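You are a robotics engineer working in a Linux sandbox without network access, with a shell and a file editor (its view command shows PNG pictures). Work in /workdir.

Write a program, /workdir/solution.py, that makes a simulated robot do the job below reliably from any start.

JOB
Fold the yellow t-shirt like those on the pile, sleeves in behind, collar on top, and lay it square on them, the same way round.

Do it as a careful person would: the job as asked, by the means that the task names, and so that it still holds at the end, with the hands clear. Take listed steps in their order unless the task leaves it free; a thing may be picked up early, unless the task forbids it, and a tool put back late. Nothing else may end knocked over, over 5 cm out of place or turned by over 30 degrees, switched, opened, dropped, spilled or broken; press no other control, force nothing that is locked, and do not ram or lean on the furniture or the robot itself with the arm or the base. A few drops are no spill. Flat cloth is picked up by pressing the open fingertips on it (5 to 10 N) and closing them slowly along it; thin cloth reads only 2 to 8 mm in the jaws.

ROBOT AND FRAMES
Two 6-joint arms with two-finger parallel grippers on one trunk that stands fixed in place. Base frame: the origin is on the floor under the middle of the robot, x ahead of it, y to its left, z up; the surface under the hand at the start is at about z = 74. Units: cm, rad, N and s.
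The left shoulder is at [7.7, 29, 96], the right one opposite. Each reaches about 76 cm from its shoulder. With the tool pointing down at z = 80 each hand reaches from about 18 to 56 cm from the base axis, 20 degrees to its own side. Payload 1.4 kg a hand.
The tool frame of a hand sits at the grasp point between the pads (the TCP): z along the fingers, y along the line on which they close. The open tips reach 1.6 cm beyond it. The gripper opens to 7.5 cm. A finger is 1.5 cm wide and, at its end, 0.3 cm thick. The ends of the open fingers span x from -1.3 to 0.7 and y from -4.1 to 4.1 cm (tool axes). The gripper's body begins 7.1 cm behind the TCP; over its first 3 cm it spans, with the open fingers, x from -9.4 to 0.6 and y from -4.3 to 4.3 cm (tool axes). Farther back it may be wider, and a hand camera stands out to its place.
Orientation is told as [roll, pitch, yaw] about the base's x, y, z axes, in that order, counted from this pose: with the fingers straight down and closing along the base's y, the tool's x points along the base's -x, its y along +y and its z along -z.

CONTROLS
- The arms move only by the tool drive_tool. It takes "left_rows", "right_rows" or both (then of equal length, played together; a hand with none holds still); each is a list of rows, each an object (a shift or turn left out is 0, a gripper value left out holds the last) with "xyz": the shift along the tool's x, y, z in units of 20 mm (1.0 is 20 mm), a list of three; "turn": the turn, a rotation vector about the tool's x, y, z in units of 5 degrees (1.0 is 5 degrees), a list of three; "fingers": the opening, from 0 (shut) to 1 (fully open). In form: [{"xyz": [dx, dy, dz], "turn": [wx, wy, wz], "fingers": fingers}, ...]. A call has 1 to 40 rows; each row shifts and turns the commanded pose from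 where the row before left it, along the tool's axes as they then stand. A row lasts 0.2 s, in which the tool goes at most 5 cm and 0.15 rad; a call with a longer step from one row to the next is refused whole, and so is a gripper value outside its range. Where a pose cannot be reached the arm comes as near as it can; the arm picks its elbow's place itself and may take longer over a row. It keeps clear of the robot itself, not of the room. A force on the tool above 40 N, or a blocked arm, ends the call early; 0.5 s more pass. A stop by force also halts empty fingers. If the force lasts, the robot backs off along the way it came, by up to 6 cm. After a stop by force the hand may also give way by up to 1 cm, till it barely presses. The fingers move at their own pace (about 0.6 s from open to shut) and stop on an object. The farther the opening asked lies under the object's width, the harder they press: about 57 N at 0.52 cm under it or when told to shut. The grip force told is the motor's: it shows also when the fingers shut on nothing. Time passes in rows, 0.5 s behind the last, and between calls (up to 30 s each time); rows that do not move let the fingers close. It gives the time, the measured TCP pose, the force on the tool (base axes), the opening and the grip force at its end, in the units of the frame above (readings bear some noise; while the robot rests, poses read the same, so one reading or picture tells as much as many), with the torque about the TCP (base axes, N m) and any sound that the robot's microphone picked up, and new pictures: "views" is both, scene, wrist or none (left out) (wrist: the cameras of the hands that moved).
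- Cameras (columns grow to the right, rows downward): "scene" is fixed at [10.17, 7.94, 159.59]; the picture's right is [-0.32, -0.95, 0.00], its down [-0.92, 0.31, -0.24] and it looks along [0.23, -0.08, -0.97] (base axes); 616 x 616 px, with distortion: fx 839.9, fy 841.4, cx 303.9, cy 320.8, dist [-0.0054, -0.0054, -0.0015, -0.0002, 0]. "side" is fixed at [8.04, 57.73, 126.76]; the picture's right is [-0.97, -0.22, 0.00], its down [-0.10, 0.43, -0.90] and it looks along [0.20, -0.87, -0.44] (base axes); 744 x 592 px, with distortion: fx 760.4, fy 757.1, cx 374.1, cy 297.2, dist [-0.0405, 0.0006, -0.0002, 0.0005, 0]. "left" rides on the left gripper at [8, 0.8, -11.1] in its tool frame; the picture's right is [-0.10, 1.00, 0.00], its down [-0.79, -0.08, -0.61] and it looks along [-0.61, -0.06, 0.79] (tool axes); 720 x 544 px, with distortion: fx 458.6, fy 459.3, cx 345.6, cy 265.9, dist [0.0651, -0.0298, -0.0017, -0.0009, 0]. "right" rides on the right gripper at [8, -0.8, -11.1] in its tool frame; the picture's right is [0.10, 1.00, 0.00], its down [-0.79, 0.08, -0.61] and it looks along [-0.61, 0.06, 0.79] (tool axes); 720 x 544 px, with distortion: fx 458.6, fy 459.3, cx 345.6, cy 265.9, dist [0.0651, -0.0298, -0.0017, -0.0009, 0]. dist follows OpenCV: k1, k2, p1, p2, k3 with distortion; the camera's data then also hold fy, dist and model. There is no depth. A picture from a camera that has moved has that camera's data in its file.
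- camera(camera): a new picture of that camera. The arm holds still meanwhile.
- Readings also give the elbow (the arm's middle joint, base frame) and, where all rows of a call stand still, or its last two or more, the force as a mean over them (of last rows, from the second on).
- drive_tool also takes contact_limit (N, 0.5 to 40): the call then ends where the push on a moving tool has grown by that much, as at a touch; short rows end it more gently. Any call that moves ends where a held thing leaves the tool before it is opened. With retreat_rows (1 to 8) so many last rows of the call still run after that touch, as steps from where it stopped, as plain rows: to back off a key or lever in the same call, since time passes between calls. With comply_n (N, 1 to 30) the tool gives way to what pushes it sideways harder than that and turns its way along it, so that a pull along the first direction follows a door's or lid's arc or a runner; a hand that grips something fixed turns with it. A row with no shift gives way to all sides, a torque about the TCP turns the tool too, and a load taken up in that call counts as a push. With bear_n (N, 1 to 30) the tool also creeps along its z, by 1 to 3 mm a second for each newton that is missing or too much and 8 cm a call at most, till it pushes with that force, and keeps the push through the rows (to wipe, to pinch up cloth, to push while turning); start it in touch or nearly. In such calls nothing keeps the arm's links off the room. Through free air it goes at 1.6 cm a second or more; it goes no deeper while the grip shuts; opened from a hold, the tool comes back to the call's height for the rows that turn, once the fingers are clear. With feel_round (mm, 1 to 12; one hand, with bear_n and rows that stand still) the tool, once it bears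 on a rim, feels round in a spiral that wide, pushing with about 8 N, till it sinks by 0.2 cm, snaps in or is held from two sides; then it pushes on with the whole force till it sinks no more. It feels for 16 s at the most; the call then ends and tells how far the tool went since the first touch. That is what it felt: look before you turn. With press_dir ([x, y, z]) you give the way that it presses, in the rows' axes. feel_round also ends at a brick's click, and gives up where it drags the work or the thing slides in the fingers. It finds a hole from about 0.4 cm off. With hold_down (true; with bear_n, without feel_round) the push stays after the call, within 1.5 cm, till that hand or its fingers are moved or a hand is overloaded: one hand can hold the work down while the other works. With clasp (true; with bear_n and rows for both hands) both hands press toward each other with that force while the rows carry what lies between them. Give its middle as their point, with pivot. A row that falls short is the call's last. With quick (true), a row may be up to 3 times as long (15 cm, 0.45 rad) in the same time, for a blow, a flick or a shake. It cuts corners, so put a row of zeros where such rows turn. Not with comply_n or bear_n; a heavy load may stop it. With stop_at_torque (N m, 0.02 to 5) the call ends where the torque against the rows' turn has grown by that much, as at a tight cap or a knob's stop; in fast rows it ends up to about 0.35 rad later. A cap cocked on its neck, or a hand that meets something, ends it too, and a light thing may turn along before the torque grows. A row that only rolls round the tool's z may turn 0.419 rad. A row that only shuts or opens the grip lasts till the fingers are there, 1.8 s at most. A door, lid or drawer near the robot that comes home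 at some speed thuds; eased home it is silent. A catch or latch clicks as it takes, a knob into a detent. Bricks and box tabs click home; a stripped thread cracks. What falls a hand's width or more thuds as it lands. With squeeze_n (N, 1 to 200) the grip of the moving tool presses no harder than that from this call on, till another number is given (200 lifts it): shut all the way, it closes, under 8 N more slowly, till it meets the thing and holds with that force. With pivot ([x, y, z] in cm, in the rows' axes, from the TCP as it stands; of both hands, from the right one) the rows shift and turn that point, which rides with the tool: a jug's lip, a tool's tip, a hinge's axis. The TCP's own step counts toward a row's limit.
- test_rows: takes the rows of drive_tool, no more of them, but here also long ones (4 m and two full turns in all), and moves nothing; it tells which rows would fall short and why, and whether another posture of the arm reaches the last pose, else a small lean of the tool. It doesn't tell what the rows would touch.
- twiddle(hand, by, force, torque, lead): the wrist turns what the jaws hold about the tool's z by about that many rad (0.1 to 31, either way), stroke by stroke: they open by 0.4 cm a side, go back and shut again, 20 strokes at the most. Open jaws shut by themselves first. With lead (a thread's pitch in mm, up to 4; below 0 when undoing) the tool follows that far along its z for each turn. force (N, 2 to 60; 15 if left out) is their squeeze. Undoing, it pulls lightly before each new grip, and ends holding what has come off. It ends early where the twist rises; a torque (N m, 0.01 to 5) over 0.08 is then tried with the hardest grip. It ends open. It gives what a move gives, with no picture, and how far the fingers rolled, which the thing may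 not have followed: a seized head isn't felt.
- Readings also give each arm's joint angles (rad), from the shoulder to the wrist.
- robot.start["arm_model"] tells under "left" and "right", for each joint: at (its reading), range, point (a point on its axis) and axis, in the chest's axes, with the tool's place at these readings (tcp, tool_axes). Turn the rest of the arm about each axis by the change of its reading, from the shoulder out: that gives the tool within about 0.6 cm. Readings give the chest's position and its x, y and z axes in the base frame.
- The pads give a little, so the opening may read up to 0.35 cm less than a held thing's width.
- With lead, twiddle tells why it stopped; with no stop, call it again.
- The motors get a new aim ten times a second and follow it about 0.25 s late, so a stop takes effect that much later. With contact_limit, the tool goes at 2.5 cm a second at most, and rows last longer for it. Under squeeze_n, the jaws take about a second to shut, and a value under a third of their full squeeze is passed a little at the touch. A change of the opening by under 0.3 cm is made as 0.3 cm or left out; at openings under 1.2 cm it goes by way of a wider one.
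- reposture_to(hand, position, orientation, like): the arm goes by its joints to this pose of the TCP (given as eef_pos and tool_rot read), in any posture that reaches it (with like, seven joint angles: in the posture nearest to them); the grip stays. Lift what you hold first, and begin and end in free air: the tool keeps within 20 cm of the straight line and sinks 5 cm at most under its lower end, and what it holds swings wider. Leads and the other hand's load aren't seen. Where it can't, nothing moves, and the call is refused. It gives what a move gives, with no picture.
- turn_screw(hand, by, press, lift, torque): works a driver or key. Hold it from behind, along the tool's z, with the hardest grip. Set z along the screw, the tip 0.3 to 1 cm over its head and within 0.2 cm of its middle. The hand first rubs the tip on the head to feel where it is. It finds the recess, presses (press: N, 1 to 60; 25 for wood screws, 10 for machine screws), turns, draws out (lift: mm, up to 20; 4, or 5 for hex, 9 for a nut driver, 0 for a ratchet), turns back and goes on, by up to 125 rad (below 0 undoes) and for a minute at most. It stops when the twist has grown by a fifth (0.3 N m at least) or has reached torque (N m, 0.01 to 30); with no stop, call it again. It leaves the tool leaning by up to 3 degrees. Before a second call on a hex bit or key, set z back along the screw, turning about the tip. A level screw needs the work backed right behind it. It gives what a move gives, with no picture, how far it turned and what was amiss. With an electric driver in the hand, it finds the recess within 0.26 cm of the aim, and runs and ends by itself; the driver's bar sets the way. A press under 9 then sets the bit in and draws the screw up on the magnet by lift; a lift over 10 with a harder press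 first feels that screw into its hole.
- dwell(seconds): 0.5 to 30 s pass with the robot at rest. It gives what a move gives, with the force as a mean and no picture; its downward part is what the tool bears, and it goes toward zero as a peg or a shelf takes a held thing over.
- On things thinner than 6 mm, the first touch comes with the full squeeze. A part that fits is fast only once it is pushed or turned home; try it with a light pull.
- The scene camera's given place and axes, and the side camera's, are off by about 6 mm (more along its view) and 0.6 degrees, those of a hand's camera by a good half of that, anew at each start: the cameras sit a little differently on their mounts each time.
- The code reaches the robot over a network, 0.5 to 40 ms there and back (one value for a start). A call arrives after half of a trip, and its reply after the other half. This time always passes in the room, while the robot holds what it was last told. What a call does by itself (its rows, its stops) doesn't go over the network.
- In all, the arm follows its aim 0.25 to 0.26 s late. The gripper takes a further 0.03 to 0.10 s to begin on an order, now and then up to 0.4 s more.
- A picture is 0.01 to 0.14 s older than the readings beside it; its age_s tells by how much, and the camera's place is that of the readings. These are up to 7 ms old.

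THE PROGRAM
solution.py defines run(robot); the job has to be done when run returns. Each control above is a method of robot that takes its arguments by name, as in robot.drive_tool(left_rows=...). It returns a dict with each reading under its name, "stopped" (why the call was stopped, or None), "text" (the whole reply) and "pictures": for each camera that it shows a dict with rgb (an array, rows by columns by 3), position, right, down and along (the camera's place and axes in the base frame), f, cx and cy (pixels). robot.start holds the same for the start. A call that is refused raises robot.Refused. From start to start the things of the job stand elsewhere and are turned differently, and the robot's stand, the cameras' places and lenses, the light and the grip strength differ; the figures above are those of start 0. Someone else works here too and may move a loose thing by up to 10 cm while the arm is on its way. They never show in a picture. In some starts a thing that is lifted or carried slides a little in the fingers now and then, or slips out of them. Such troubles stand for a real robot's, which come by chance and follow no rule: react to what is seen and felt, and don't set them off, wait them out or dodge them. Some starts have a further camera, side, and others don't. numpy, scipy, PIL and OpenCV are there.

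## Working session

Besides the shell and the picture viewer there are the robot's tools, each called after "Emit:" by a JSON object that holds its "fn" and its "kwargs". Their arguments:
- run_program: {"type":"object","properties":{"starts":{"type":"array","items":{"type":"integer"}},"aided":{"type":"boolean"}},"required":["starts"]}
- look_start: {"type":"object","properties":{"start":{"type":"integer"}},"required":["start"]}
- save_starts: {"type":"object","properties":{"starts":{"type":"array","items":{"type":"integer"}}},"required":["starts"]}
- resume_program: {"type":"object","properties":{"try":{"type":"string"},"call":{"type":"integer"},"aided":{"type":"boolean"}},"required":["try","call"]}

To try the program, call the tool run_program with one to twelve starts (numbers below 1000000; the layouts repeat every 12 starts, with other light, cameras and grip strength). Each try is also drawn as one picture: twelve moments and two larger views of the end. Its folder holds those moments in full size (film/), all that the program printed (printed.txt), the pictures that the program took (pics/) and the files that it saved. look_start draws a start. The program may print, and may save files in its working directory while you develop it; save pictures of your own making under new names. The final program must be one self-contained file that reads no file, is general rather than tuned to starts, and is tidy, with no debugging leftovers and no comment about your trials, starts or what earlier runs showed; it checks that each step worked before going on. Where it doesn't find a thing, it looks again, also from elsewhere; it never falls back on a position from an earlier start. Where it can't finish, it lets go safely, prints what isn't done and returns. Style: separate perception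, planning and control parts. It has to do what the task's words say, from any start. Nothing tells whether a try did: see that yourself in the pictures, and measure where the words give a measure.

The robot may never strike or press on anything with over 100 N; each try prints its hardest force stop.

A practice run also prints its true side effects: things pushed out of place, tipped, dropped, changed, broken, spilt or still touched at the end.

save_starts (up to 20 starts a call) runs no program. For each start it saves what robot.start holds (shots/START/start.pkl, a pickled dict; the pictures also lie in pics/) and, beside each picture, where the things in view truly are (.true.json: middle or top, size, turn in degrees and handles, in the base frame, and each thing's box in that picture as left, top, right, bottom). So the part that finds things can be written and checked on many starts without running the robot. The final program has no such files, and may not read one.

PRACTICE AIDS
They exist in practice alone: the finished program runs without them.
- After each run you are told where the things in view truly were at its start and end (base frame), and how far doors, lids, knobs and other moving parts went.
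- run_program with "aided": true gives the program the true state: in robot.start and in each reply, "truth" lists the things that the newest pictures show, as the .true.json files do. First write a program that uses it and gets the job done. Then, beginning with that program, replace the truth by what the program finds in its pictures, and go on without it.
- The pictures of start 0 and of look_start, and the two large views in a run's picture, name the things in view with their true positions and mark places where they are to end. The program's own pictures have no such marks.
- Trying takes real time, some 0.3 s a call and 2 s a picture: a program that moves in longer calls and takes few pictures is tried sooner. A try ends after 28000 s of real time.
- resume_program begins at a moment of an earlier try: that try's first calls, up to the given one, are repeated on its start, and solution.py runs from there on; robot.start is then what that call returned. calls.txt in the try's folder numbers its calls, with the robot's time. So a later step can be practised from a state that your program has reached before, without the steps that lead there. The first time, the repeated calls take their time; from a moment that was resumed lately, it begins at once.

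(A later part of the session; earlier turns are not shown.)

```bash
cd /workdir && cat src/d_motion.py src/c3_pile.py
```

```text
# ======================================================================================
# Planning: arm motions
# ======================================================================================

@dataclass
class Goal:
    """Where the fingertips are to go. The tool's axes are given, or left to the planner."""
    tip: np.ndarray
    axes: np.ndarray = None
    yaw: float = None        # yaw and lean are wished for, where axes is not given
    lean: np.ndarray = None
    fingers: float = None


@dataclass
class Pinch:
    """A hold on the cloth's edge: one finger stands on the cloth at place, the other sweeps the edge toward it."""
    place: np.ndarray
    outward: np.ndarray
    opening: float = 3.8
    height: float = 0.3
    strictness: float = 10.0     # the cost of closing askew to outward
    twist: float = 0.0           # how far the wrist will have to turn while it holds
    floor: float = 0.0           # the height of what the cloth lies on
    scoop: float = 0.0           # the outer finger is lowered by this tilt, to reach the table beside a stack

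    @property
    def middle(self):
        return self.place + self.outward * self.opening / 2


class MotionPlanner:
    """Chooses the tool's orientation along given fingertip paths, clear of joint stops, robot and room."""

    PLINTH = np.array([16.6, 44.0, 88.0])     # front, side and top of the beam that bears the arms
    NODE_SPACING = 6.0
    ROW_TURN = 0.135
    POSTURES = np.radians(np.array([(yaw, out, across) for yaw in range(-105, 106, 15)
                                    for out in range(-36, 101, 8) for across in (-28, -14, 0, 14, 28)], float))

    PINCHES = np.radians(np.array([(side + skew, lean) for side in (-90, 90) for skew in range(-60, 61, 10)
                                   for lean in range(-60, 61, 6)], float))
    CAMERA = np.array([8.0, 0.0, -12.7])      # from the fingertips, in tool axes
    SIGHT = np.array([-0.37, 0.0, 0.93])      # through the middle of the picture's free half

    def __init__(self, arms, room):
        self.arms, self.room = arms, room
        steps = (self.POSTURES[:, None] - self.POSTURES[None]).astype(np.float32)
        self.change = (steps ** 2).sum(-1)
        self.caution = 0.0       # cm added to the margins, where the robot refuses a path

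    def strain(self, hand, joints, spare, reserve):
        """How far (about cm) an arm comes too near its joints' stops and its full reach."""
        gaps = 20 * (self.arms[hand].joint_room(joints) - 0.07), spare - reserve
        return sum(np.maximum(self.caution - gap, 0) for gap in gaps)

    def violation(self, hand, tip, axes, reserve=1.6):
        """How far (about cm) poses go beyond what is safe; 0 where they are fine.

        The robot judges its own limits by the joints as read; the room meets the arm where it truly is."""
        arm, radius = self.arms[hand], ArmModel.RADII[ArmModel.HAND]
        joints, spare = arm.solve(tip - arm.offset, axes)
        spare = np.minimum(spare, arm.spare_at(joints[..., 2] - arm.errors[2]))
        balls = arm.balls(joints - arm.errors)[..., ArmModel.HAND, :]
        body = arm.balls(joints)[..., ArmModel.BODY, :] + arm.offset
        beyond = np.abs(balls) - self.PLINTH
        beyond[..., 0] = balls[..., 0] - self.PLINTH[0]
        plinth = box_distance(beyond) - radius
        column, other_column = (np.hypot(self.arms[each].distance(balls), np.maximum(balls[..., 2] - 108, 0)) - radius
                                for each in (hand, OTHER[hand]))
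        pole = length(balls[..., :2]) - radius
        ground = body[..., 2] - ArmModel.RADII[ArmModel.BODY] - self.room.height(body)
        gaps = plinth.min(-1) - 2.0, column.min(-1) - 10.0, other_column.min(-1) - 8.0, pole.min(-1) - 8.0
        return (self.strain(hand, joints - arm.errors, spare, reserve) + np.maximum(2.0 - ground.min(-1), 0)
                + sum(np.maximum(self.caution - gap, 0) for gap in gaps) + 3 * np.maximum(1.0 - self.room.off_pile(tip), 0))

    def crowding(self, balls, other_balls):
        """Like violation, for the gap between the arms, for every pair of poses; a wide gap is liked best."""
        radii, gap = ArmModel.RADII + 1.3 * (ArmModel.BALLS[:, 0] < 6), np.inf
        for mine, others in zip(balls, other_balls):
            gaps = cdist(mine.reshape(-1, 3), others.reshape(-1, 3)).reshape(mine.shape[:-1] + (-1, len(radii)))
            gap = np.minimum(gap, (gaps - radii - radii[:, None, None]).min((-1, -3)) - self.caution)
        return np.maximum(3.5 - gap, 0) + 0.004 * np.clip(9.5 - gap, 0, 6) ** 2

    def balls(self, hand, tip, axes):
        """The arm's balls: first where they truly are, then where the robot takes them to be."""
        arm = self.arms[hand]
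        joints = arm.solve(tip - arm.offset, axes)[0]
        return np.array([arm.balls(joints) + arm.offset, arm.balls(joints - arm.errors)])

    def posture_of(self, hand, tip, axes):
        bearing = self.arms[hand].bearing(tip)
        yaw, lean = yaw_and_lean(axes)
        return np.array([wrap(yaw - bearing), lean @ direction(bearing), lean @ left_of(direction(bearing))])

    def axes_of(self, hand, tip, postures):
        bearing = self.arms[hand].bearing(tip)
        out = direction(bearing)
        return tool_axes(bearing + postures[..., 0], postures[..., 1:2] * out + postures[..., 2:3] * left_of(out))

    def viewpoint(self, hand, target, distance, posture, other_pose):
        """A safe pose, near that posture, from which the hand's camera sees target beside the fingers."""
        axes = self.axes_of(hand, target, self.POSTURES)
        stretch = np.array([0.8, 1.0, 1.25, 1.55])[:, None]
        tips = target - axes @ self.CAMERA - distance * stretch[..., None] * (axes @ self.SIGHT)
        axes = np.broadcast_to(axes, tips.shape + (3,))
        cost = ((self.POSTURES - posture) ** 2 @ [0.4, 1, 1] + 2 * (stretch - 1) ** 2
                + 5 * np.maximum(TABLE_Z + TRAVEL - tips[..., 2], 0)
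                + 5 * self.violation(hand, tips, axes)
                + 5 * self.crowding(self.balls(hand, tips, axes), self.balls(OTHER[hand], *other_pose))[..., 0])
        best = np.unravel_index(cost.argmin(), cost.shape)
        return Goal(tips[best], axes[best], fingers=1.0)

    def pinch_postures(self, hand, pinch):
        """Axes with both fingertips level, and how awkward each is."""
        turn, lean = self.PINCHES.T
        yaw = turn + heading(pinch.outward)
        roll = wrap(yaw - self.arms[hand].bearing(pinch.middle))
        cost = (0.04 * roll ** 2 + 0.04 * (roll + pinch.twist) ** 2 + 4 * np.maximum(np.abs(roll + pinch.twist) - 1.8, 0) ** 2
                + lean ** 2 + pinch.strictness * np.cos(turn) ** 2)
        tilt = rotation(np.c_[direction(yaw), 0 * yaw] * pinch.scoop * np.sign(turn)[:, None])
        return tilt @ tool_axes(yaw, lean[:, None] * direction(yaw)), cost

    def pinch_options(self, hand, pinch):
        """The best axes for a pinch, their cost and their balls."""
        tip = above(pinch.middle, pinch.height)
        axes, cost = self.pinch_postures(hand, pinch)
        balls = self.balls(hand, tip, axes)
        fingers = self.room.off_pile(balls[0, :, ArmModel.FINGERS]) - ArmModel.RADII[ArmModel.FINGERS]
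        cost += 5 * (self.violation(hand, tip, axes, reserve=2.8) + np.maximum(1.0 - fingers.min(-1), 0))
        order = cost.argsort()[:80]
        return axes[order], cost[order], balls[:, order]

    def pinch_axes(self, pinches):
        """Tool axes for pinches (hand: Pinch) that are made together, and the cost of that choice."""
        options = {hand: self.pinch_options(hand, pinch) for hand, pinch in pinches.items()}
        if len(options) == 1:
            (hand, (axes, cost, _)), = options.items()
            return {hand: axes[0]}, cost[0]
        (left, left_cost, left_balls), (right, right_cost, right_balls) = (options[hand] for hand in HANDS)
        cost = left_cost[:, None] + right_cost + 5 * self.crowding(left_balls, right_balls)
        i, j = np.unravel_index(cost.argmin(), cost.shape)
        return {"left": left[i], "right": right[j]}, cost[i, j]

    def orient(self, hand, nodes, other_balls):
        """Axes for each node, by dynamic programming over a grid of postures."""
        options, back, total = [], [], np.zeros(1)
        for i, node in enumerate(nodes):
            if node.axes is None:
                postures = self.POSTURES
                axes = self.axes_of(hand, node.tip, postures)
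                cost = postures ** 2 @ [0.05, 0.25, 0.5]
                if node.yaw is not None:
                    cost += 0.8 * wrap(postures[:, 0] + self.arms[hand].bearing(node.tip) - node.yaw) ** 2
                if node.lean is not None:
                    cost += 2.0 * ((axes[:, :2, 2] - unit(node.lean) * math.sin(length(node.lean))) ** 2).sum(-1)
                alone = self.violation(hand, node.tip, axes)
                cost += 5 * alone
                if other_balls is not None:
                    near = alone < alone.min() + 1.0
                    cost[near] += 5 * self.crowding(self.balls(hand, node.tip, axes[near]), other_balls[:, i])[:, 0]
                    cost[~near] += 50
            else:
                postures, axes, cost = self.posture_of(hand, node.tip, node.axes)[None], node.axes[None], 0.0
            if options:
                before = options[-1][0]
                change = self.change if len(before) == len(postures) > 1 else \
                    ((postures[:, None] - before[None]) ** 2).sum(-1)
                through = 4 * change + total.astype(np.float32)
                back.append(through.argmin(1))
                total = through.min(1) + cost
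            options.append((postures, axes))
        picks = [int(total.argmin())]
        for step in reversed(back):
            picks.append(step[picks[-1]])
        return np.array([axes[pick] for (_, axes), pick in zip(options, reversed(picks))])

    def worst(self, paths):
        """The worst violation along both arms' paths (hand: tips, axes), which run in step."""
        crowding = np.diagonal(self.crowding(*(self.balls(hand, *paths[hand]) for hand in HANDS)))
        violation = crowding + sum(self.violation(hand, *paths[hand]) for hand in HANDS)
        easing = violation <= np.minimum.accumulate(violation) + 0.05      # the way out of a tight spot
        return violation[~easing].max(initial=violation[-1])

    def plan(self, poses, goals, speed):
        """Tracks from poses (hand: tip, axes) through goals (hand: list of Goal), both hands in step.

        A track holds a tip, axes and fingers for each row. Returns the tracks and the worst violation."""
        nodes, ends = {hand: [Goal(*poses[hand])] for hand in goals}, []
        for leg in zip(*goals.values()):
            count = max(length(goal.tip - nodes[hand][-1].tip) for hand, goal in zip(goals, leg))
            count = max(1, math.ceil(count / (self.NODE_SPACING - self.caution)))
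            for hand, goal in zip(goals, leg):
                last = nodes[hand][-1]
                steady = last.axes is not None and goal.axes is not None and np.abs(last.axes - goal.axes).max() < 0.1
                nodes[hand] += [Goal(last.tip + (goal.tip - last.tip) * i / count, goal.axes if steady else None,
                                     goal.yaw, goal.lean) for i in range(1, count)] + [goal]
            ends.append(len(nodes[hand]) - 1)

        def still(count):
            return {hand: [np.repeat(part[None], count, 0) for part in poses[hand]] for hand in HANDS if hand not in goals}

        paths = still(ends[-1] + 1)
        for hand in list(goals) * len(goals):
            if hand not in paths or self.worst(paths) > 0.05:
                other = self.balls(OTHER[hand], *paths[OTHER[hand]]) if OTHER[hand] in paths else None
                paths[hand] = np.array([node.tip for node in nodes[hand]], float), self.orient(hand, nodes[hand], other)
        tracks = self.timed({hand: paths[hand] for hand in goals}, goals, ends, speed)
        rows = {hand: [np.array(part) for part in zip(poses[hand], *(row[:2] for row in track))]
                for hand, track in tracks.items()}
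        return tracks, self.worst({**still(len(tracks[hand]) + 1), **rows})

    def timed(self, paths, goals, ends, speed):
        """Cuts paths into rows of at most speed cm, with a row's end at each goal."""
        turns = {hand: rotation_vector(np.swapaxes(axes[:-1], 1, 2) @ axes[1:]) for hand, (_, axes) in paths.items()}
        spans = np.max([np.maximum(length(np.diff(tips, axis=0)) / speed, length(turns[hand]) / self.ROW_TURN)
                        for hand, (tips, _) in paths.items()], 0)
        clock = np.r_[0, np.cumsum(spans + 1e-6)]
        tracks = {hand: [] for hand in paths}
        for leg, (first, last) in enumerate(zip([0] + ends, ends)):
            moments = np.linspace(clock[first], clock[last], math.ceil(clock[last] - clock[first]) + 1)[1:]
            for place in np.interp(moments, clock, np.arange(len(clock))):
                node = min(int(place), last - 1)
                part = place - node
                for hand, (tips, axes) in paths.items():
                    tracks[hand].append((tips[node] * (1 - part) + tips[node + 1] * part,
                                         axes[node] @ rotation(turns[hand][node] * part), goals[hand][leg].fingers))
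        return tracks


# ======================================================================================
# Perception: folded shirts
# ======================================================================================

@dataclass
class Packet(Frame):
    """The rectangle round a folded shirt, headed from its middle to its collar; height is that of its outline."""
    size: np.ndarray
    height: float
    filled: float = 1.0      # the share of the rectangle that the cloth covers
    stray: float = 0.0       # how far cloth sticks out of it

    @classmethod
    def around(cls, top, turn):
        """The tightest rectangle round the cloth, headed about that way."""
        def box(angle):
            frame = Frame(top.centre, angle)
            edge = frame.to_local(top.edge)
            low, high = np.percentile(edge, [3, 97], axis=0)
            return cls(frame.to_table((low + high) / 2), angle, high - low, top.height,
                       top.area / np.prod(high - low), np.maximum(edge - high, low - edge).max())
        return max(map(box, turn + np.radians(np.arange(-45, 45))), key=lambda packet: packet.filled)

    def corners(self, margin=0.0):
        return self.to_table((self.size / 2 + margin) * np.array([(1, 1), (1, -1), (-1, -1), (-1, 1)]))


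@dataclass
class Hem(Frame):
    """The end of the strip that is left when the sides are folded in: its middle, headed outward, and its width."""
    width: float

    def seen_in(self, view):
        """Corrects this guess by those of the edges that the view shows against bare table."""
        grid = Grid.around(self.origin, 18, 0.15)
        classes = view.from_above(grid, 0.6)[0]

        def edge(frame, starts, toward, guess):
            steps = guess + np.arange(-6, 7, 0.15)
            lines = grid.read(classes, frame.to_table(np.array(starts)[:, None] + np.outer(steps, toward)))
            ends = (lines[:, :-5] == YELLOW) & (lines[:, 1:-4] != YELLOW) & (lines[:, 5:] == TABLE)
            found = [steps[1:-4][end][-1] for end in ends if end.any()]
            return np.median(found) if len(found) > 1 else guess

        end = edge(self, [(0, aside) for aside in range(-5, 6)], (1, 0), 0.0)
        left, right = (edge(self, [(end - back, 0) for back in range(3, 8)], (0, side), self.width / 2) for side in (1, -1))
        return Hem(self.to_table((end, (left - right) / 2)), self.turn, left + right)


def find_patch(views, colour, height, allowed):
    """Roughly where most views show that colour, among the allowed cells of the room; None where they do not."""
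    grid, votes = Room.GRID, 0
    for view in views:
        steep = unit(view.position - above(grid.points(), height))[..., 2] > 0.4
        votes = votes + (ndimage.binary_opening(view.from_above(grid, height)[0] == colour) & steep & allowed)
    patch = largest_part(votes > 0.25 * votes.max())
    return grid.place(np.argwhere(patch).mean(0)) if grid.area(patch) > 30 else None


def top_of_stack(views, colour, near):
    """The top view of a folded shirt at an unknown height: that at which views from several sides agree."""
    coarse = Grid.around(near, 22, 0.3)

    def discord(height):
        classes = np.array([view.from_above(coarse, height)[0] for view in views])
        cloth, bare = (classes == colour).any(0), ((classes != colour) & (classes > UNKNOWN)).any(0)
        return (cloth & bare).sum() / (cloth.sum() + 1)

    heights = np.arange(1.0, 14.0, 0.5)
    top = TopView(Grid.around(near, 24, 0.15), heights[np.argmin([discord(height) for height in heights])], colour)
    for view in views:
        top.add(view)
    return top.finish()


def collar_evidence(top, packet):
    """How much darker than the rest the seams make the place where that packet would have its collar."""
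    local = packet.to_local(top.points)
    inner = top.grid.read(top.depth, top.points) > 1.0
    neck = length(local - [packet.size[0] / 2 - 1, 0]) < 5.5
    seams = np.minimum(top.grid.read(top.pattern, top.points), 0) ** 2
    return seams[inner & neck].mean() / (seams[inner & ~neck].mean() + 1e-6)


def pile_in(top):
    """The pile's top shirt, headed to its collar."""
    square = Packet.around(top, 0.0)
    return max((Packet.around(top, square.turn + quarter * np.pi / 2) for quarter in range(4)),
               key=lambda packet: collar_evidence(top, packet))
```

```bash
cd /workdir && ls runs | tail -20 && ls runs/086_start29 runs/086_start29/pics | head -100 && cat runs/086_start29/printed.txt | cut -c1-220 | tail -80; cat tools/pick.py tools/after.py tools/row.sh
```

```text
080_start21
080_start22
080_start23
081_start24
081_start25
081_start26
081_start27
081_start28
081_start29
081_start30
081_start31
081_start32
081_start33
081_start34
081_start35
082_start29
083_start29
084_start29
085_start29
086_start29
runs/086_start29:
calls.txt
cmd.jsonl
film
film.png
log.txt
pics
printed.txt
solution.py
state0162.pkl
state0180.pkl
state0198.pkl
state0216.pkl
state0236.pkl
state0277.pkl
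state0318.pkl
state0361.pkl
top01.pkl
top02.pkl
top03.pkl
top04.pkl
top05.pkl
top06.pkl
top07.pkl
top08.pkl
top09.pkl
top10.pkl
top11.pkl

runs/086_start29/pics:
197_scene.json
197_scene.png
201_right.json
201_right.png
205_right.json
205_right.png
216_scene.json
216_scene.png
220_left.json
220_left.png
224_left.json
224_left.png
235_scene.json
235_scene.png
239_right.json
239_right.png
243_right.json
243_right.png
254_scene.json
254_scene.png
258_left.json
258_left.png
259_right.json
259_right.png
267_scene.json
267_scene.png
279_right.json
279_right.png
283_right.json
283_right.png
287_right.json
287_right.png
291_right.json
291_right.png
294_scene.json
294_scene.png
298_left.json
298_left.png
299_right.json
299_right.png
307_left.json
307_left.png
310_right.json
310_right.png
321_right.json
321_right.png
326_right.json
326_right.png
330_right.json
330_right.png
334_right.json
334_right.png
337_scene.json
337_scene.png
341_left.json
341_left.png
342_right.json
342_right.png
349_left.json
349_left.png
352_right.json
352_right.png
364_right.json
364_right.png
368_right.json
368_right.png
373_right.json
373_right.png
377_right.json
377_right.png
"""pick.py cols width size run_start:no ..."""
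import sys,glob; sys.path.insert(0,'/workdir/tools')
from tops import *
T=[];L=[]
for a in sys.argv[4:]:
    r,k=a.split(':'); r=r if '_' in r else r+'_start*'; r=r.replace('_','_start') if 'start' not in r else r
    o,lab=render(glob.glob(f'/workdir/runs/{r}/top{int(k):02d}.pkl')[0],float(sys.argv[3])); T.append(o); L.append(a+' '+lab)
sheet(T,int(sys.argv[1]),int(sys.argv[2]),'/workdir/v/a.jpg',L)
"""after.py run key [cols width size]: sheet of the surveys last made before log lines starting with key"""
import glob,re,os,sys
picks=[]
for d in sorted(glob.glob(f'/workdir/runs/{sys.argv[1]}_start*'),key=lambda d:int(d.split('start')[-1])):
    n=0
    for l in open(d+'/log.txt'):
        if 'SURVEY' in l: n=int(l.split()[1])
        if re.match(sys.argv[2],l.strip()):
            for o in map(int,os.environ.get('O','0').split(',')):
                p=f"{sys.argv[1]}_{d.split('start')[-1]}:{n+o}"
                if p not in picks and os.path.exists(d+f'/top{n+o:02d}.pkl'): picks.append(p)
print(len(picks)); os.system('python3 /workdir/tools/pick.py '+' '.join(sys.argv[3:6] or ['8','235','56'])+' '+' '.join(picks))
# row.sh cols width size range runs...
c=$1; w=$2; s=$3; k=$4; shift 4; P=""
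for r in "$@"; do for d in runs/${r}_start*; do for f in $(ls $d/top*.pkl | sed -n "${k}p"); do P="$P ${r}_${d##*start}:$(basename $f .pkl | cut -c4-)"; done; done; done
python3 tools/pick.py $c $w $s $P
```

```bash
cd /workdir && cat dev/devtools.py tools/build.py; cat src/c2_shirt.py src/c1_scene.py
```

```text
import json,glob,time,os,pickle,numpy as np,cv2
from scipy.spatial.transform import Rotation as _R
np.set_printoptions(precision=1,suppress=True,linewidth=250,legacy='1.25')
_log=None; _t=[time.time()]; T0=time.time(); N=[0]
def log(*a):
    global _log
    if not os.getcwd().startswith('/workdir/runs'): return print(*a)
    if _log is None: _log=open('log.txt','a')
    print(*a,file=_log,flush=True)
def truth(arms,name='yellow'):
    for t in arms.reading.get('truth',[]):
        if name in t['name']: return t
def tlog(arms):
    y=truth(arms)
    if y: log('  T',y['own_corners'],y['neck'],y['lies_open'],y['top_z']); return np.array(y['own_corners']),np.array(y['neck'])
def trace(arms,reply,hands):
    H=('left','right')
    with open('cmd.jsonl','a') as f: f.write(json.dumps({'t':arms.reading['time_s'],'p':{h:arms.read_pose(h)[0].tolist() for h in H},'sent':{h:[arms.sent[h][0].tolist(),arms.sent[h][1].tolist()] for h in H}})+'\n')
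    o=f"t={reply['time_s']} ({time.time()-_t[0]:.0f}s)"; _t[0]=time.time()
    for h in hands:
        p,R=arms.pose(h); c,C=arms.told[h]
        o+=f" {h[0]}:{p} e{p-c} {np.degrees(np.linalg.norm(_R.from_matrix(R@C.T).as_rotvec())):.1f}d F{arms.force(h).round(0)} w{arms.opening(h)}"
    ex={k[:150]:str(v)[:100] for k,v in reply.items() if k not in arms.robot.start and k not in('pictures','truth','text') and not any(w in k for w in('allow','mean','stop'))}
    log(o.replace('  ',' '),(reply['stopped'] or '')[:80].replace('the force on the tool changed by as much as was asked','touch'),ex or '')
def dump(arms,top):
    N[0]+=1; tlog(arms)
    cl=top.cloth
    if not cl.any(): return
    c=np.argwhere(cl); lo=np.maximum(c.min(0)-60,0); hi=c.max(0)+60; sl=(slice(lo[0],hi[0]),slice(lo[1],hi[1]))
    pickle.dump(dict(low=top.grid.place(lo),step=top.grid.step,height=top.height,classes=top.classes[sl],pattern=top.pattern[sl].astype(np.float16),colours=top.colours[sl],truth=arms.reading.get('truth'),t=arms.reading['time_s']),open(f'top{N[0]:02d}.pkl','wb'))
    log('  SURVEY',N[0],'area',round(top.grid.area(cl)),'t',arms.reading['time_s'],'cpu',round(time.process_time()),'real',round(time.time()-T0))
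def mark(points):
    f=f'top{N[0]:02d}.pkl'
    if os.path.exists(f): d=pickle.load(open(f,'rb')); d['marks']=points; pickle.dump(d,open(f,'wb'))
def save_state(**k): pickle.dump(k,open('state.pkl','wb'))
def resume(arms):
    H=('left','right'); found=None
    if arms.reading['time_s']>0:
        best=9
        for f in sorted(glob.glob(f'/workdir/runs/*_start{start_no()}/cmd.jsonl')):
            for l in open(f):
                e=json.loads(l)
                if 'sent' in e and abs(e['t']-arms.reading['time_s'])<20:
                    d=max(np.abs(np.array(e['p'][h])-arms.read_pose(h)[0]).max() for h in H)+0.01*abs(e['t']-arms.reading['time_s'])
                    if d<=best: best=d; arms.sent={h:(np.array(e['sent'][h][0]),np.array(e['sent'][h][1])) for h in H}; found=f
        log('match',round(best,2))
        log('resumed',found)
        st=pickle.load(open(os.path.dirname(found)+'/state.pkl','rb')); pickle.dump(st,open('state.pkl','wb'))
        if len(st['errors']['left'])==12: st['errors']=pickle.load(open(f'/workdir/dev/err{start_no()}.pkl','rb'))
        arms.calibration.adopt(st['errors']); arms.recalibrate()
        return st
def start_of(robot):
    return robot.start if 'arm_model' in robot.start else pickle.load(open(f'/workdir/shots/{start_no() if start_no()<60 else 0}/start.pkl','rb'))
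def start_no(): return int(os.getcwd().split('start')[-1].split('_')[0])
def overlay(view,pts,name,marks=()):
    im=view.rgb[...,::-1].copy()
    for p in view.project(pts):
        if abs(p).max()<2000: cv2.circle(im,tuple(int(x) for x in p),1,(255,0,255),-1)
    for m in marks: cv2.drawMarker(im,tuple(int(x) for x in view.project(np.asarray(m))),(255,255,0),cv2.MARKER_CROSS,14,1)
    cv2.imwrite(name,im)
def show(f):
    o=f'({f.origin[0]:.1f},{f.origin[1]:.1f},{np.degrees(f.turn)%360:.0f})'
    if hasattr(f,'folds'): o+=' folds'+str([(round(np.degrees(a)%360),round(float(d),1)) for a,d in f.folds])+f' misfit {f.misfit:.2f}'
    if hasattr(f,'size'): o+=f' size {f.size} h{f.height} fill {f.filled:.2f} stray {f.stray:.1f}'
    return o
def _pack(x): return (type(x).__name__,dict(x.__dict__)) if hasattr(x,'origin') else x
def _unpack(x,G): return G[x[0]](**x[1]) if isinstance(x,tuple) else x
KEYS=('lane','lays','flaps','expected','hem','deeper','refusals'); CFG={'stop':(),'max_t':1e9,'steps':99}
def calls():
    return CFG.get('calls',0)
def checkpoint(job,step):
    t=job.arms.reading['time_s']; log('STEP',step.__name__,'t',t,'call',calls())
    st=dict(step=step.__name__,errors=job.arms.calibration.errors,seen=job.room.seen,pile=_pack(job.room.pile),sent=job.arms.sent,t=t,call=calls(),
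            p={h:job.arms.read_pose(h)[0] for h in('left','right')},**{k:_pack(getattr(job,k)) for k in KEYS})
    pickle.dump(st,open(f'state{calls():04d}.pkl','wb')); CFG['steps']-=1
    return step.__name__ in CFG['stop'] or t>CFG['max_t'] or CFG['steps']<0
def restore(job):
    A=job.arms; t=A.reading['time_s']
    class Counting:
        def __init__(s,r): s.r=r
        def __getattr__(s,k):
            f=getattr(s.r,k)
            if not callable(f) or k=='Refused': return f
            def g(**kw): CFG['calls']=calls()+1; return f(**kw)
            return g
    A.robot=Counting(A.robot)
    if t==0: return None
    best=(9,)
    for f in sorted(glob.glob(f'/workdir/runs/*_start{start_no()}/state0*.pkl')):
        s=pickle.load(open(f,'rb')); d=max(np.abs(s['p'][h]-A.read_pose(h)[0]).max() for h in s['p'])+0.1*abs(s['t']-t)
        if d<best[0]-1e-6: best=(d,f,s)
    d,f,s=best; log('resumed',f,round(d,2)); G=type(job).__init__.__globals__; CFG['calls']=s['call']
    A.sent={h:(v[0]+A.read_pose(h)[0]-s['p'][h],v[1]) for h,v in s['sent'].items()}; A.calibration.adopt(s['errors']); A.recalibrate(); job.room.seen=s['seen']; job.room.pile=_unpack(s['pile'],G); job.room.update()
    for k in KEYS:
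        if k in s: setattr(job,k,_unpack(s[k],G))
    return getattr(job,{'fold_side':'fold_sides'}.get(s['step'],s['step']))
def variant(first): return int(os.path.basename(os.getcwd())[:3])-first
def start_of(robot):
    if 'arm_model' in robot.start:
        if os.getcwd().startswith('/workdir/runs'): pickle.dump({k:v for k,v in robot.start.items() if k in('arm_model','chest position')},open(f'/workdir/dev/models/{start_no()}.pkl','wb'))
        return robot.start
    return pickle.load(open(f'/workdir/dev/models/{start_no()}.pkl','rb'))

def snap(arms):
    if not CFG.get('snap'): return
    for c in CFG['snap']:
        try: arms.robot.camera(camera=c)
        except Exception as e: pass

def widths(o):
    return ' '.join('/'.join(f"{(s*o[np.abs(o[:,0]-x)<1.5,1]).max():.1f}" if (np.abs(o[:,0]-x)<1.5).any() else '-' for s in(1,-1)) for x in(13,7,1,-5,-11,-17))
"""build.py dev [exp.py | python text] | lib | final"""
import sys,glob,re,os
src=''.join(open(f).read() for f in sorted(glob.glob('/workdir/src/*.py')))
if sys.argv[1]=='final':
    src=''.join(l for l in src.splitlines(True) if not l.rstrip().endswith('# DEV'))
    open('/workdir/solution.py','w').write(src)
else:
    src="import sys; sys.path.insert(0,'/workdir/dev')\nfrom devtools import *\n"+src
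    open('/workdir/dev/lib.py','w').write(src)
    src+='''
_run=run
def run(robot):
    import traceback
    try: _run(robot)
    except Exception: log(traceback.format_exc()[-900:]); print('EXC')
    log('END cpu',round(time.process_time()),'real',round(time.time()-T0))
'''
    for a in sys.argv[2:]: src+='\n'+(open(a).read() if os.path.exists(a) else a)+'\n'
    if sys.argv[1]=='dev': open('/workdir/solution.py','w').write(src)


# ======================================================================================
# Perception: how the shirt lies
# ======================================================================================

def resample(polygon, count):
    closed = np.vstack([polygon, polygon[:1]])
    along = np.r_[0, np.cumsum(length(np.diff(closed, axis=0)))]
    steps = np.linspace(0, along[-1], count, endpoint=False)
    return np.stack([np.interp(steps, along, coordinate) for coordinate in closed.T], -1)


class Shirt:
    """The flat t-shirt, from its middle: so far toward the collar, so far to the side."""

    HEM, ARMPIT, CUFF, SHOULDER, COLLAR = np.array([(-19, 14.1), (2, 14.1), (7.5, 22.4), (14.4, 12.9), (18.7, 5.1)])
    HALF = np.array([HEM, ARMPIT, (0.6, 17.5), CUFF, SHOULDER, (17.6, 6.0), COLLAR, (17.7, 2.0)])
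    OUTLINE = np.vstack([HALF, HALF[::-1] * [1, -1]])
    CHEST = np.array([8.0, 0.0])       # where the print is
    NECK = np.array([17.7, 0.0])
    GRID = Grid.around((0, 0), 65, 0.25)
    DEPTH = GRID.depth(GRID.fill(OUTLINE))
    EDGE = resample(OUTLINE, 110)

    @staticmethod
    def near_sleeve(points):
        return (points[:, 0] > -5) & (np.abs(points[:, 1]) > 10)


@dataclass
class Layout(Frame):
    """The shirt's pose on the table, and its folds in their order.

    A fold is a line in the shirt's frame: the heading of its normal, and its distance from the shirt's middle."""
    folds: np.ndarray
    misfit: float = 0.0
    face: int = 1            # of the part before the folds: 1 up, -1 down

    @staticmethod
    def beyond(fold, points):
        return points @ direction(fold[0]) - fold[1]

    def place(self, points):
        """Where points of the shirt lie on the table."""
        for fold in self.folds:
            points = points - 2 * np.maximum(self.beyond(fold, points), 0)[..., None] * direction(fold[0])
        return self.to_table(points)

    def depth(self, points):
        """How far inside the folded shirt's outline points on the table lie."""
        def inside(local, folds):
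            if not len(folds):
                return Shirt.GRID.sample(Shirt.DEPTH, local)
            beyond = self.beyond(folds[-1], local)
            mirrored = local - 2 * beyond[..., None] * direction(folds[-1][0])
            return np.minimum(np.maximum(inside(local, folds[:-1]), inside(mirrored, folds[:-1])), -beyond)
        return inside(self.to_local(points), self.folds)

    def exposed(self, point):
        """Whether that point of the shirt is clear of the parts that a fold brings over or under it."""
        depths = [Shirt.GRID.sample(Shirt.DEPTH, point - 2 * self.beyond(fold, point) * direction(fold[0]))
                  for fold in self.folds if abs(self.beyond(fold, point)) > 4]
        return all(depth < -1 for depth in depths)

    def fitted(self, top, sleeves=True):
        """The nearest layout that matches the outline in a top view; the sleeves may be left out of account."""
        def layout(values):
            return Layout(values[:2], values[2], values[3:].reshape(-1, 2))

        def misses(values):
            trial = layout(values)
            return np.r_[trial.depth(seen), np.minimum(top.grid.sample(top.depth, trial.place(own)), 0)]

        seen, own = top.edge, Shirt.EDGE
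        if not sleeves:
            seen, own = seen[~Shirt.near_sleeve(self.to_local(seen))], own[~Shirt.near_sleeve(own)]
        first = np.r_[self.origin, self.turn, np.ravel(self.folds)]
        scale = np.r_[1, 1, 0.05, np.tile([0.05, 1], len(self.folds))]
        result = optimize.least_squares(misses, first, x_scale=scale, loss="soft_l1", f_scale=0.7, max_nfev=25)
        found = layout(result.x)
        found.misfit = math.sqrt(2 * result.cost / len(seen))
        turned_over = sum(self.beyond(fold, Shirt.CHEST) > 0 for fold in found.folds)
        found.face = (1 if top.print_at is not None else -1) * (-1) ** turned_over
        return found


@dataclass
class Yoke(Frame):
    """The pose of the shirt's upper part, where collar and shoulders lie open and form a piece of the outline."""
    misfit: float = 0.0
    face: int = 1            # 1 up, -1 down

    BAND = Grid((13.0, -11.25), (21.0, 12.0), 0.75).points().reshape(-1, 2)
    BAND = BAND[np.abs(Shirt.GRID.sample(Shirt.DEPTH, BAND)) < 1.2]
    DEPTH = Shirt.GRID.sample(Shirt.DEPTH, BAND)
    WEIGHT = np.where(np.abs(BAND[:, 1]) < 8, 1.0, 0.5)

    def place(self, points):
        return self.to_table(points)

    def exposed(self, point):
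        return True

    @classmethod
    def misses(cls, top, frame):
        seen = np.clip(top.grid.sample(top.depth, frame.to_table(cls.BAND)), -2.5, 2.5)
        return (seen - cls.DEPTH) * cls.WEIGHT

    @classmethod
    def near(cls, top, neck, turn):
        """The best fit near that place and heading of the neck."""
        def frame(values):
            return Frame(values[:2] - Shirt.NECK[0] * direction(values[2]), values[2])

        fit = optimize.least_squares(lambda values: cls.misses(top, frame(values)), np.r_[neck, turn],
                                     x_scale=(1, 1, 0.1), loss="soft_l1", f_scale=0.3, max_nfev=20)
        yoke = cls(frame(fit.x).origin, fit.x[2], math.sqrt(2 * fit.cost / len(cls.BAND)), -1)
        if top.print_at is not None:
            yoke.face = 1
            yoke.misfit += 0.1 * max(0.0, length(yoke.to_table(Shirt.CHEST) - top.print_at) - 3.5)
        return yoke

    @classmethod
    def best(cls, top):
        necks = resample(top.outline, 220)
        turns = heading(np.roll(necks, -11, 0) - np.roll(necks, 11, 0)) - np.pi / 2
        origins = necks - Shirt.NECK[0] * direction(turns)
        rough = np.abs(cls.misses(top, Frame(origins[:, None], turns[:, None]))).mean(-1)
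        if top.print_at is not None:
            rough += 0.1 * np.maximum(length(origins + Shirt.CHEST[0] * direction(turns) - top.print_at) - 3, 0)
        return min((cls.near(top, necks[pick], turns[pick]) for pick in rough.argsort()[:8]), key=lambda yoke: yoke.misfit)


class Recogniser:
    """Explains the shirt's outline as that of a shirt that lies flat or is folded over once."""

    PATCH = Grid((-33, -33), (33, 33), 1.0)
    TURNS = np.radians(np.arange(0, 360, 10))

    def __init__(self):
        self.folds = [np.zeros((0, 2))] + [np.array([[angle, offset]]) for offset in (1.5, 5, 8.5, 12, 15.5)
                                           for angle in np.radians(np.arange(0, 360, 15))]
        points, self.centres, shapes = self.PATCH.points().reshape(-1, 2), [], []
        for folds in self.folds:
            layout = Layout(np.zeros(2), 0.0, folds)
            self.centres.append(points[layout.depth(points) > 0].mean(0))
            shapes.append(layout.depth(points + self.centres[-1]) > 0)
        self.shapes = np.array(shapes, np.float32)

    def recognise(self, top):
        """The shirt's layout and its yoke; None for what cannot be made out. A small bundle has to fit the better."""
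        layout, yoke = self.layout(top) if top.area > 670 else None, Yoke.best(top)
        log("  SEEN", layout and (show(layout), layout.face), show(yoke), round(yoke.misfit, 2), yoke.face)  # DEV
        if layout and layout.misfit > (1.15 if top.area > 900 else 0.75):
            layout = None
        agreed = layout and length(layout.place(Shirt.NECK) - yoke.place(Shirt.NECK)) < 2.5
        limit = 0.3 if agreed else 0.19 if yoke.face < 0 else 0.28 if top.area > 520 else 0.23
        return layout, yoke if yoke.misfit < limit else None

    def layout(self, top):
        points = self.PATCH.points().reshape(-1, 2)
        frames = [np.array([direction(turn), left_of(direction(turn))]) for turn in self.TURNS]
        seen = np.array([top.grid.read(top.cloth, top.centre + points @ frame) for frame in frames], np.float32)
        common = seen @ self.shapes.T
        overlap = common / (seen.sum(1)[:, None] + self.shapes.sum(1) - common)
        picks = [np.unravel_index(index, overlap.shape) for index in (-overlap).argsort(None)[:14]]
        picks.append((overlap[:, 0].argmax(), 0))
        layouts = [Layout(top.centre - self.centres[j] @ frames[i], self.TURNS[i], self.folds[j]).fitted(top)
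                   for i, j in picks]
        return min(layouts, key=lambda layout: layout.misfit + 0.1 * len(layout.folds) + self.stray_print(layout, top))

    @staticmethod
    def stray_print(layout, top):
        """A penalty where the print shows far from the chest."""
        if top.print_at is None:
            return 0.0
        return 0.1 * max(0.0, length(layout.place(Shirt.CHEST) - top.print_at) - 5)


# ======================================================================================
# Perception: the table and what lies on it
# ======================================================================================

class Room:
    """Where the table is bare, and how high the arms have to keep over each place."""

    GRID = Grid((-10, -90), (110, 90), 1.0)
    THINGS, WALL = 9.0, 70.0

    def __init__(self):
        self.seen = np.zeros((2,) + self.GRID.shape, bool)      # as bare table, as shirt
        self.pile = None
        self.margin = self.heights = None

    def add(self, view):
        classes = view.from_above(self.GRID, 0.0)[0]
        steep = unit(view.position - above(self.GRID.points(), 0.0))[..., 2] > 0.4
        self.seen |= [ndimage.binary_opening(classes == kind) & steep for kind in (TABLE, YELLOW)]

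    def update(self):
        points = self.GRID.points()
        free = largest_part(self.seen.any(0))
        table = self.GRID.hull(points[free & self.seen[0]])
        free = ndimage.binary_closing(free, iterations=2) & table
        home = length(np.abs(points) - [6, 30]) < 32
        things = self.GRID.grow(table, -2.0) & ~free
        heights = np.where(self.GRID.hull(points[table | home]), self.THINGS * things, self.WALL)
        if self.pile is not None:
            heights[self.GRID.fill(self.pile.corners(2.5))] = self.pile.height + 1.0
            free &= ~self.GRID.fill(self.pile.corners(1.0))
        self.heights = TABLE_Z + ndimage.maximum_filter(heights, 5)
        self.margin = self.GRID.depth(free)

    def height(self, points):
        return self.GRID.read(self.heights, points)

    def clearance(self, points):
        """How far inside the bare table points lie."""
        return self.GRID.read(self.margin, points)

    def off_pile(self, points):
        """The distance of points from the pile; negative within it."""
        if self.pile is None:
            return np.full(points.shape[:-1], np.inf)
        beside = np.abs(self.pile.to_local(points)) - self.pile.size / 2
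        return box_distance(np.concatenate([beside, points[..., 2:] - TABLE_Z - self.pile.height - 1.0], -1))


class TopView:
    """A shirt as seen from straight above, pieced together from views."""

    def __init__(self, grid, height, colour=YELLOW):
        self.grid, self.height, self.colour = grid, height, colour
        self.classes = np.zeros(grid.shape, np.uint8)
        self.pattern = np.zeros(grid.shape, np.float32)
        self.colours = np.zeros(grid.shape + (3,), np.uint8)  # DEV

    def add(self, view):
        """Fills in what is not yet known."""
        classes, shade = view.from_above(self.grid, self.height)
        hidden = self.grid.grow(self.grid.grow(classes <= UNKNOWN, -0.45), 0.9)
        cloth = (classes == self.colour).astype(np.float32)
        cells = 0.8 / self.grid.step
        level = cv2.GaussianBlur(shade * cloth, (0, 0), cells) / (cv2.GaussianBlur(cloth, (0, 0), cells) + 1e-4)
        new = ~self.known & ~hidden
        self.classes[new] = classes[new]
        self.pattern[new] = (np.tanh(8 * (shade - level)) * cloth)[new]
        self.colours[new] = cv2.remap(view.rgb, view.project(above(self.grid.points(), self.height)).astype(np.float32), None, cv2.INTER_LINEAR)[new]  # DEV
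        return self

    @property
    def known(self):
        return self.classes != NOTHING

    def shirt_mask(self):
        """The shirt with its print."""
        cloth, blue = largest_part(ndimage.binary_opening(self.classes == self.colour, iterations=2)), self.classes == BLUE
        if cloth.any():
            printed = ndimage.binary_propagation(self.grid.grow(cloth, 0.3) & blue, mask=blue)
            cloth |= printed & self.grid.hull(self.grid.outline(cloth))
        return ndimage.binary_fill_holes(self.grid.grow(self.grid.grow(cloth, 0.3), -0.3) | cloth)

    def blind_spots(self):
        """Places where the shirt runs on out of sight, the widest gap first."""
        cloth = self.shirt_mask()
        labels, count = ndimage.label(self.grid.grow(cloth, 0.8) & ~cloth & ~self.known)
        parts = sorted((np.argwhere(labels == label + 1) for label in range(count)), key=len, reverse=True)
        return [self.grid.place(part[length(part - part.mean(0)).argmin()])
                for part in parts if len(part) * self.grid.step ** 2 > 1.0]

    def finish(self):
        """Measures the shirt, once all views are in."""
        self.cloth = self.shirt_mask()
        if self.grid.area(self.cloth) < 60:
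            raise Trouble("the shirt is not in sight")
        self.area, self.depth = self.grid.area(self.cloth), self.grid.depth(self.cloth)
        self.outline = self.grid.outline(self.cloth)
        self.edge = resample(self.outline, 130)
        self.points = self.grid.place(np.argwhere(self.cloth))
        self.centre = self.points.mean(0)
        printed = np.argwhere((self.depth > 0.4) & (self.classes == BLUE))
        self.print_at = self.grid.place(printed.mean(0)) if len(printed) * self.grid.step ** 2 > 3 else None
        return self

    def marks(self):
        """Layers by which views are matched: the cloth's edge and the pattern on it."""
        cloth, known = (self.classes == self.colour).astype(np.float32), self.known.astype(np.float32)
        cells = 0.8 / self.grid.step
        edge = cloth - cv2.GaussianBlur(cloth, (0, 0), cells) / (cv2.GaussianBlur(known, (0, 0), cells) + 1e-4)
        return np.dstack([edge * known, 0.3 * self.pattern])

    def offset(self, view, centre, radius, reach):
        """The shift that lays the view on this one about centre, and how well they then agree (0 to 1)."""
        step = self.grid.step
        rim, half = int(reach / step), int(radius / step)
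        first = np.round(self.grid.cells(centre)).astype(int) - half
        other = TopView(Grid(self.grid.place(first), self.grid.place(first + 2 * half), step), self.height, self.colour).add(view)
        pad = half + rim
        window = tuple(slice(low + pad - rim, low + pad + 2 * half + rim) for low in first)
        layers = np.pad(np.dstack([self.marks(), self.known]), ((pad, pad), (pad, pad), (0, 0)))[window]
        marks, known, other_marks = layers[..., :2], layers[..., 2], other.marks()

        def slide(wide, narrow):
            return cv2.matchTemplate(np.ascontiguousarray(wide, np.float32), narrow.astype(np.float32), cv2.TM_CCORR)

        energy = slide((marks ** 2).sum(-1), other.known) + slide(known, (other_marks ** 2).sum(-1))
        agreement = 2 * slide(marks, other_marks) / (energy + 0.3 / step ** 2)
        shifts = (np.moveaxis(np.indices(agreement.shape), 0, -1) - rim) * step
        best = np.unravel_index((agreement - 0.1 * (length(shifts) / reach) ** 2).argmax(), agreement.shape)
        return shifts[best], float(agreement[best])
```

```bash
cd /workdir && cut -c1-230 runs/086_start29/log.txt | grep -v "^t=" | tail -90; python3 tools/pick.py 4 480 34 086_29:4 086_29:5 086_29:6 086_29:7 086_29:8 086_29:9 086_29:10 086_29:11
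```

```text
  FLAP [ 6.7 21.3] 8.5 0.6
  pinch {'right': (array([ 36. , -17.9]), 0.0, array([0., 0.]))} 0.01
  close right [-0.1  0. ] 0.64
  HELD [0.19] 0.0
STEP fold_sides t 250.4 call 180
  fill [62.3 15.5] [0.1 0.3] 0.64
  T [[62.4, 15.4, 74.9], [61.2, -10.7, 75.1], [34.5, 3.3, 75.0], [36.1, 18.1, 74.1]] [25.3, 1.7, 74.2] 0.78 76.9
  SURVEY 2 area 959 t 258.7 cpu 4 real 58
  WIDTHS 9.7/16.9 10.0/19.3 10.3/17.9 11.1/13.8 11.9/13.7 12.0/15.2
  FLAP [  5.3 -19.3] 7.5 1.5
  pinch {'left': (array([38.5, 18.7]), 0.0, array([0., 0.]))} 0.01
  close left [-0.1  0.3] 0.54
  HELD [0.19] 0.0
STEP fold_sides t 275.0 call 198
  fill [ 62.  -10.9] [-0.1 -0.3] 0.67
  T [[61.3, 9.8, 75.3], [61.2, -10.7, 75.1], [34.4, 3.4, 74.6], [35.2, -0.4, 77.3]] [25.3, 1.8, 74.2] 0.56 77.5
  SURVEY 3 area 696 t 283.2 cpu 6 real 109
  WIDTHS 9.7/7.9 10.0/7.4 10.4/7.5 11.2/7.6 11.9/7.9 12.0/9.7
  FLAP [-14.1  11.8] 8.9 0.0
  pinch {'right': (array([57.1, -9. ]), 0.0, array([24., -1.]))} 0.19
  close right [-0.3 -0.4] 0.71
  HELD [0.19] 0.0
STEP fold_sides t 297.8 call 216
  T [[62.4, 8.8, 75.3], [61.1, -4.8, 76.3], [35.1, 2.8, 74.6], [36.0, -1.0, 77.3]] [26.0, 1.3, 74.2] 0.55 77.5
  SURVEY 4 area 662 t 302.2 cpu 7 real 147
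  WIDTHS 10.1/7.5 10.6/6.9 10.6/6.9 10.6/6.9 10.3/7.0 9.8/8.7
  STRIP (44.7,-0.2,179) size [38.6 18.3] h0.6 fill 0.94 stray 0.9
  pinch {'left': (array([29.4,  6.5]), -1.0, array([-10., -29.])), 'right': (array([29.7, -6.3]), 1.0, array([-4., 18.]))} 1.01
  close left [0. 0.] 0.64
  close right [ 0.4 -0.1] 0.34
  HELD [0.27, 0.44] 12.8
  HALVE (29.6,0.1,359) held [15.1 -0.1] hem [ 0.5 -0.5] 17.3
STEP lay_on_pile t 334.2 call 236
  T [[57.2, 7.1, 75.3], [54.5, -5.8, 75.4], [49.8, -0.7, 76.4], [50.7, -0.7, 74.5]] [56.7, 1.3, 74.7] 0.27 79.2
  SURVEY 5 area 299 t 358.6 cpu 13 real 265
  PILE (29.6,-40.0,2) size [18.8 16.9] h5.0 fill 0.94 stray 0.2
  T [[57.2, 7.1, 75.3], [54.5, -5.8, 75.4], [49.8, -0.7, 76.4], [50.7, -0.7, 74.5]] [56.7, 1.3, 74.7] 0.27 79.2
  SURVEY 6 area 336 t 360.9 cpu 13 real 267
  PACKET (48.8,-0.5,358) size [18.6 18.9] h1.5 fill 0.96 stray 0.4 [-0.7  1.6]
  overhang [0.8 0.4] extra [1.  0.5]
  pinch {'left': (array([52.7,  4.5]), 1.0, array([  6., -14.])), 'right': (array([52.4, -6.3]), -2.0, array([13., 14.]))} 0.13
  close left [-0.3  0.9] 0.38
  close right [ 0.4 -0.4] 0.35
  HELD [0.44, 0.5] 10.8
  peek left 53 11
  peek right 0 64
  T [[56.9, 8.1, 77.3], [55.6, -3.4, 77.8], [50.9, 0.6, 76.0], [51.5, 0.6, 74.5]] [57.4, 3.0, 75.5] 0.24 81.9
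  TROUBLE a pinch left the lower half of the packet behind
STEP lay_on_pile t 391.3 call 277
  T [[57.3, 6.0, 75.5], [54.6, -5.9, 75.1], [50.1, -0.7, 76.2], [50.8, -0.8, 74.5]] [57.2, 1.1, 74.7] 0.28 77.8
  SURVEY 7 area 299 t 413.2 cpu 19 real 396
  PILE (29.6,-39.9,3) size [18.9 16.9] h5.0 fill 0.94 stray 0.2
  T [[57.3, 6.0, 75.5], [54.6, -5.9, 75.1], [50.1, -0.7, 76.2], [50.8, -0.8, 74.5]] [57.2, 1.1, 74.7] 0.28 77.8
  SURVEY 8 area 327 t 415.5 cpu 19 real 399
  PACKET (49.0,-0.2,356) size [18.8 18.6] h1.5 fill 0.94 stray 0.7 [-0.4  1.1]
  overhang [ 0.3 -0.1] extra [1.5 0. ]
  pinch {'left': (array([53.2,  3.5]), 2.0, array([ 11., -15.])), 'right': (array([52.6, -6.3]), -2.0, array([13., 13.]))} 0.24
  close left [-0.3  1.1] 0.3
  close right [-0.6 -0.4] 0.45
  HELD [0.8, 0.88] 9.8
  peek left 39 25
  peek right 0 64
  T [[56.9, 6.2, 78.7], [55.7, -3.3, 78.9], [51.1, 1.4, 77.1], [52.2, 1.0, 74.7]] [56.9, 2.9, 76.4] 0.23 81.8
  TROUBLE a pinch left the lower half of the packet behind
STEP lay_on_pile t 446.1 call 318
  T [[57.5, 6.4, 75.7], [55.3, -5.2, 75.3], [50.9, 0.2, 76.3], [51.4, 0.0, 74.5]] [57.2, 1.5, 74.8] 0.27 78.9
  SURVEY 9 area 299 t 468.1 cpu 24 real 517
  PILE (29.6,-39.9,3) size [18.8 16.8] h5.0 fill 0.94 stray 0.1
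  T [[57.5, 6.4, 75.7], [55.3, -5.2, 75.3], [50.9, 0.2, 76.3], [51.4, 0.0, 74.5]] [57.2, 1.5, 74.8] 0.27 78.9
  SURVEY 10 area 321 t 470.4 cpu 24 real 520
  PACKET (49.3,0.6,356) size [18.7 18.6] h1.5 fill 0.93 stray 0.5 [-0.5  1.3]
  overhang [ 1.  -1.1] extra [1.4 0. ]
  pinch {'left': (array([53.4,  4.3]), 2.0, array([ 11., -15.])), 'right': (array([52.8, -5.3]), -2.0, array([13., 13.]))} 0.26
  close left [-0.3  1.3] 0.29
  close right [ 0.3 -0.6] 0.41
  HELD [0.8, 0.42] 9.6
  peek left 18 46
  peek right 0 64
  T [[57.8, 6.7, 79.2], [57.0, -2.2, 78.5], [52.1, 2.2, 77.2], [53.2, 2.1, 74.5]] [58.0, 4.0, 76.2] 0.23 81.5
  violation 0.54
STEP inspect t 507.0 call 361
  violation 2.63
  violation 4.49
  violation 7.25
  skipped a view
  violation 1.42
  T [[38.4, -34.6, 82.1], [37.2, -44.9, 81.2], [32.6, -39.7, 82.1], [31.6, -39.4, 80.6]] [37.3, -38.2, 80.7] 0.26 84.9
  SURVEY 11 area 295 t 525.2 cpu 29 real 676
  FINAL (30.6,-39.8,358) size [18.4 18.3] h9.0 fill 0.88 stray 0.3 [ 1. -0.] -5.0 edges 2.0 [-0.6  1.3]
END cpu 30 real 677
```

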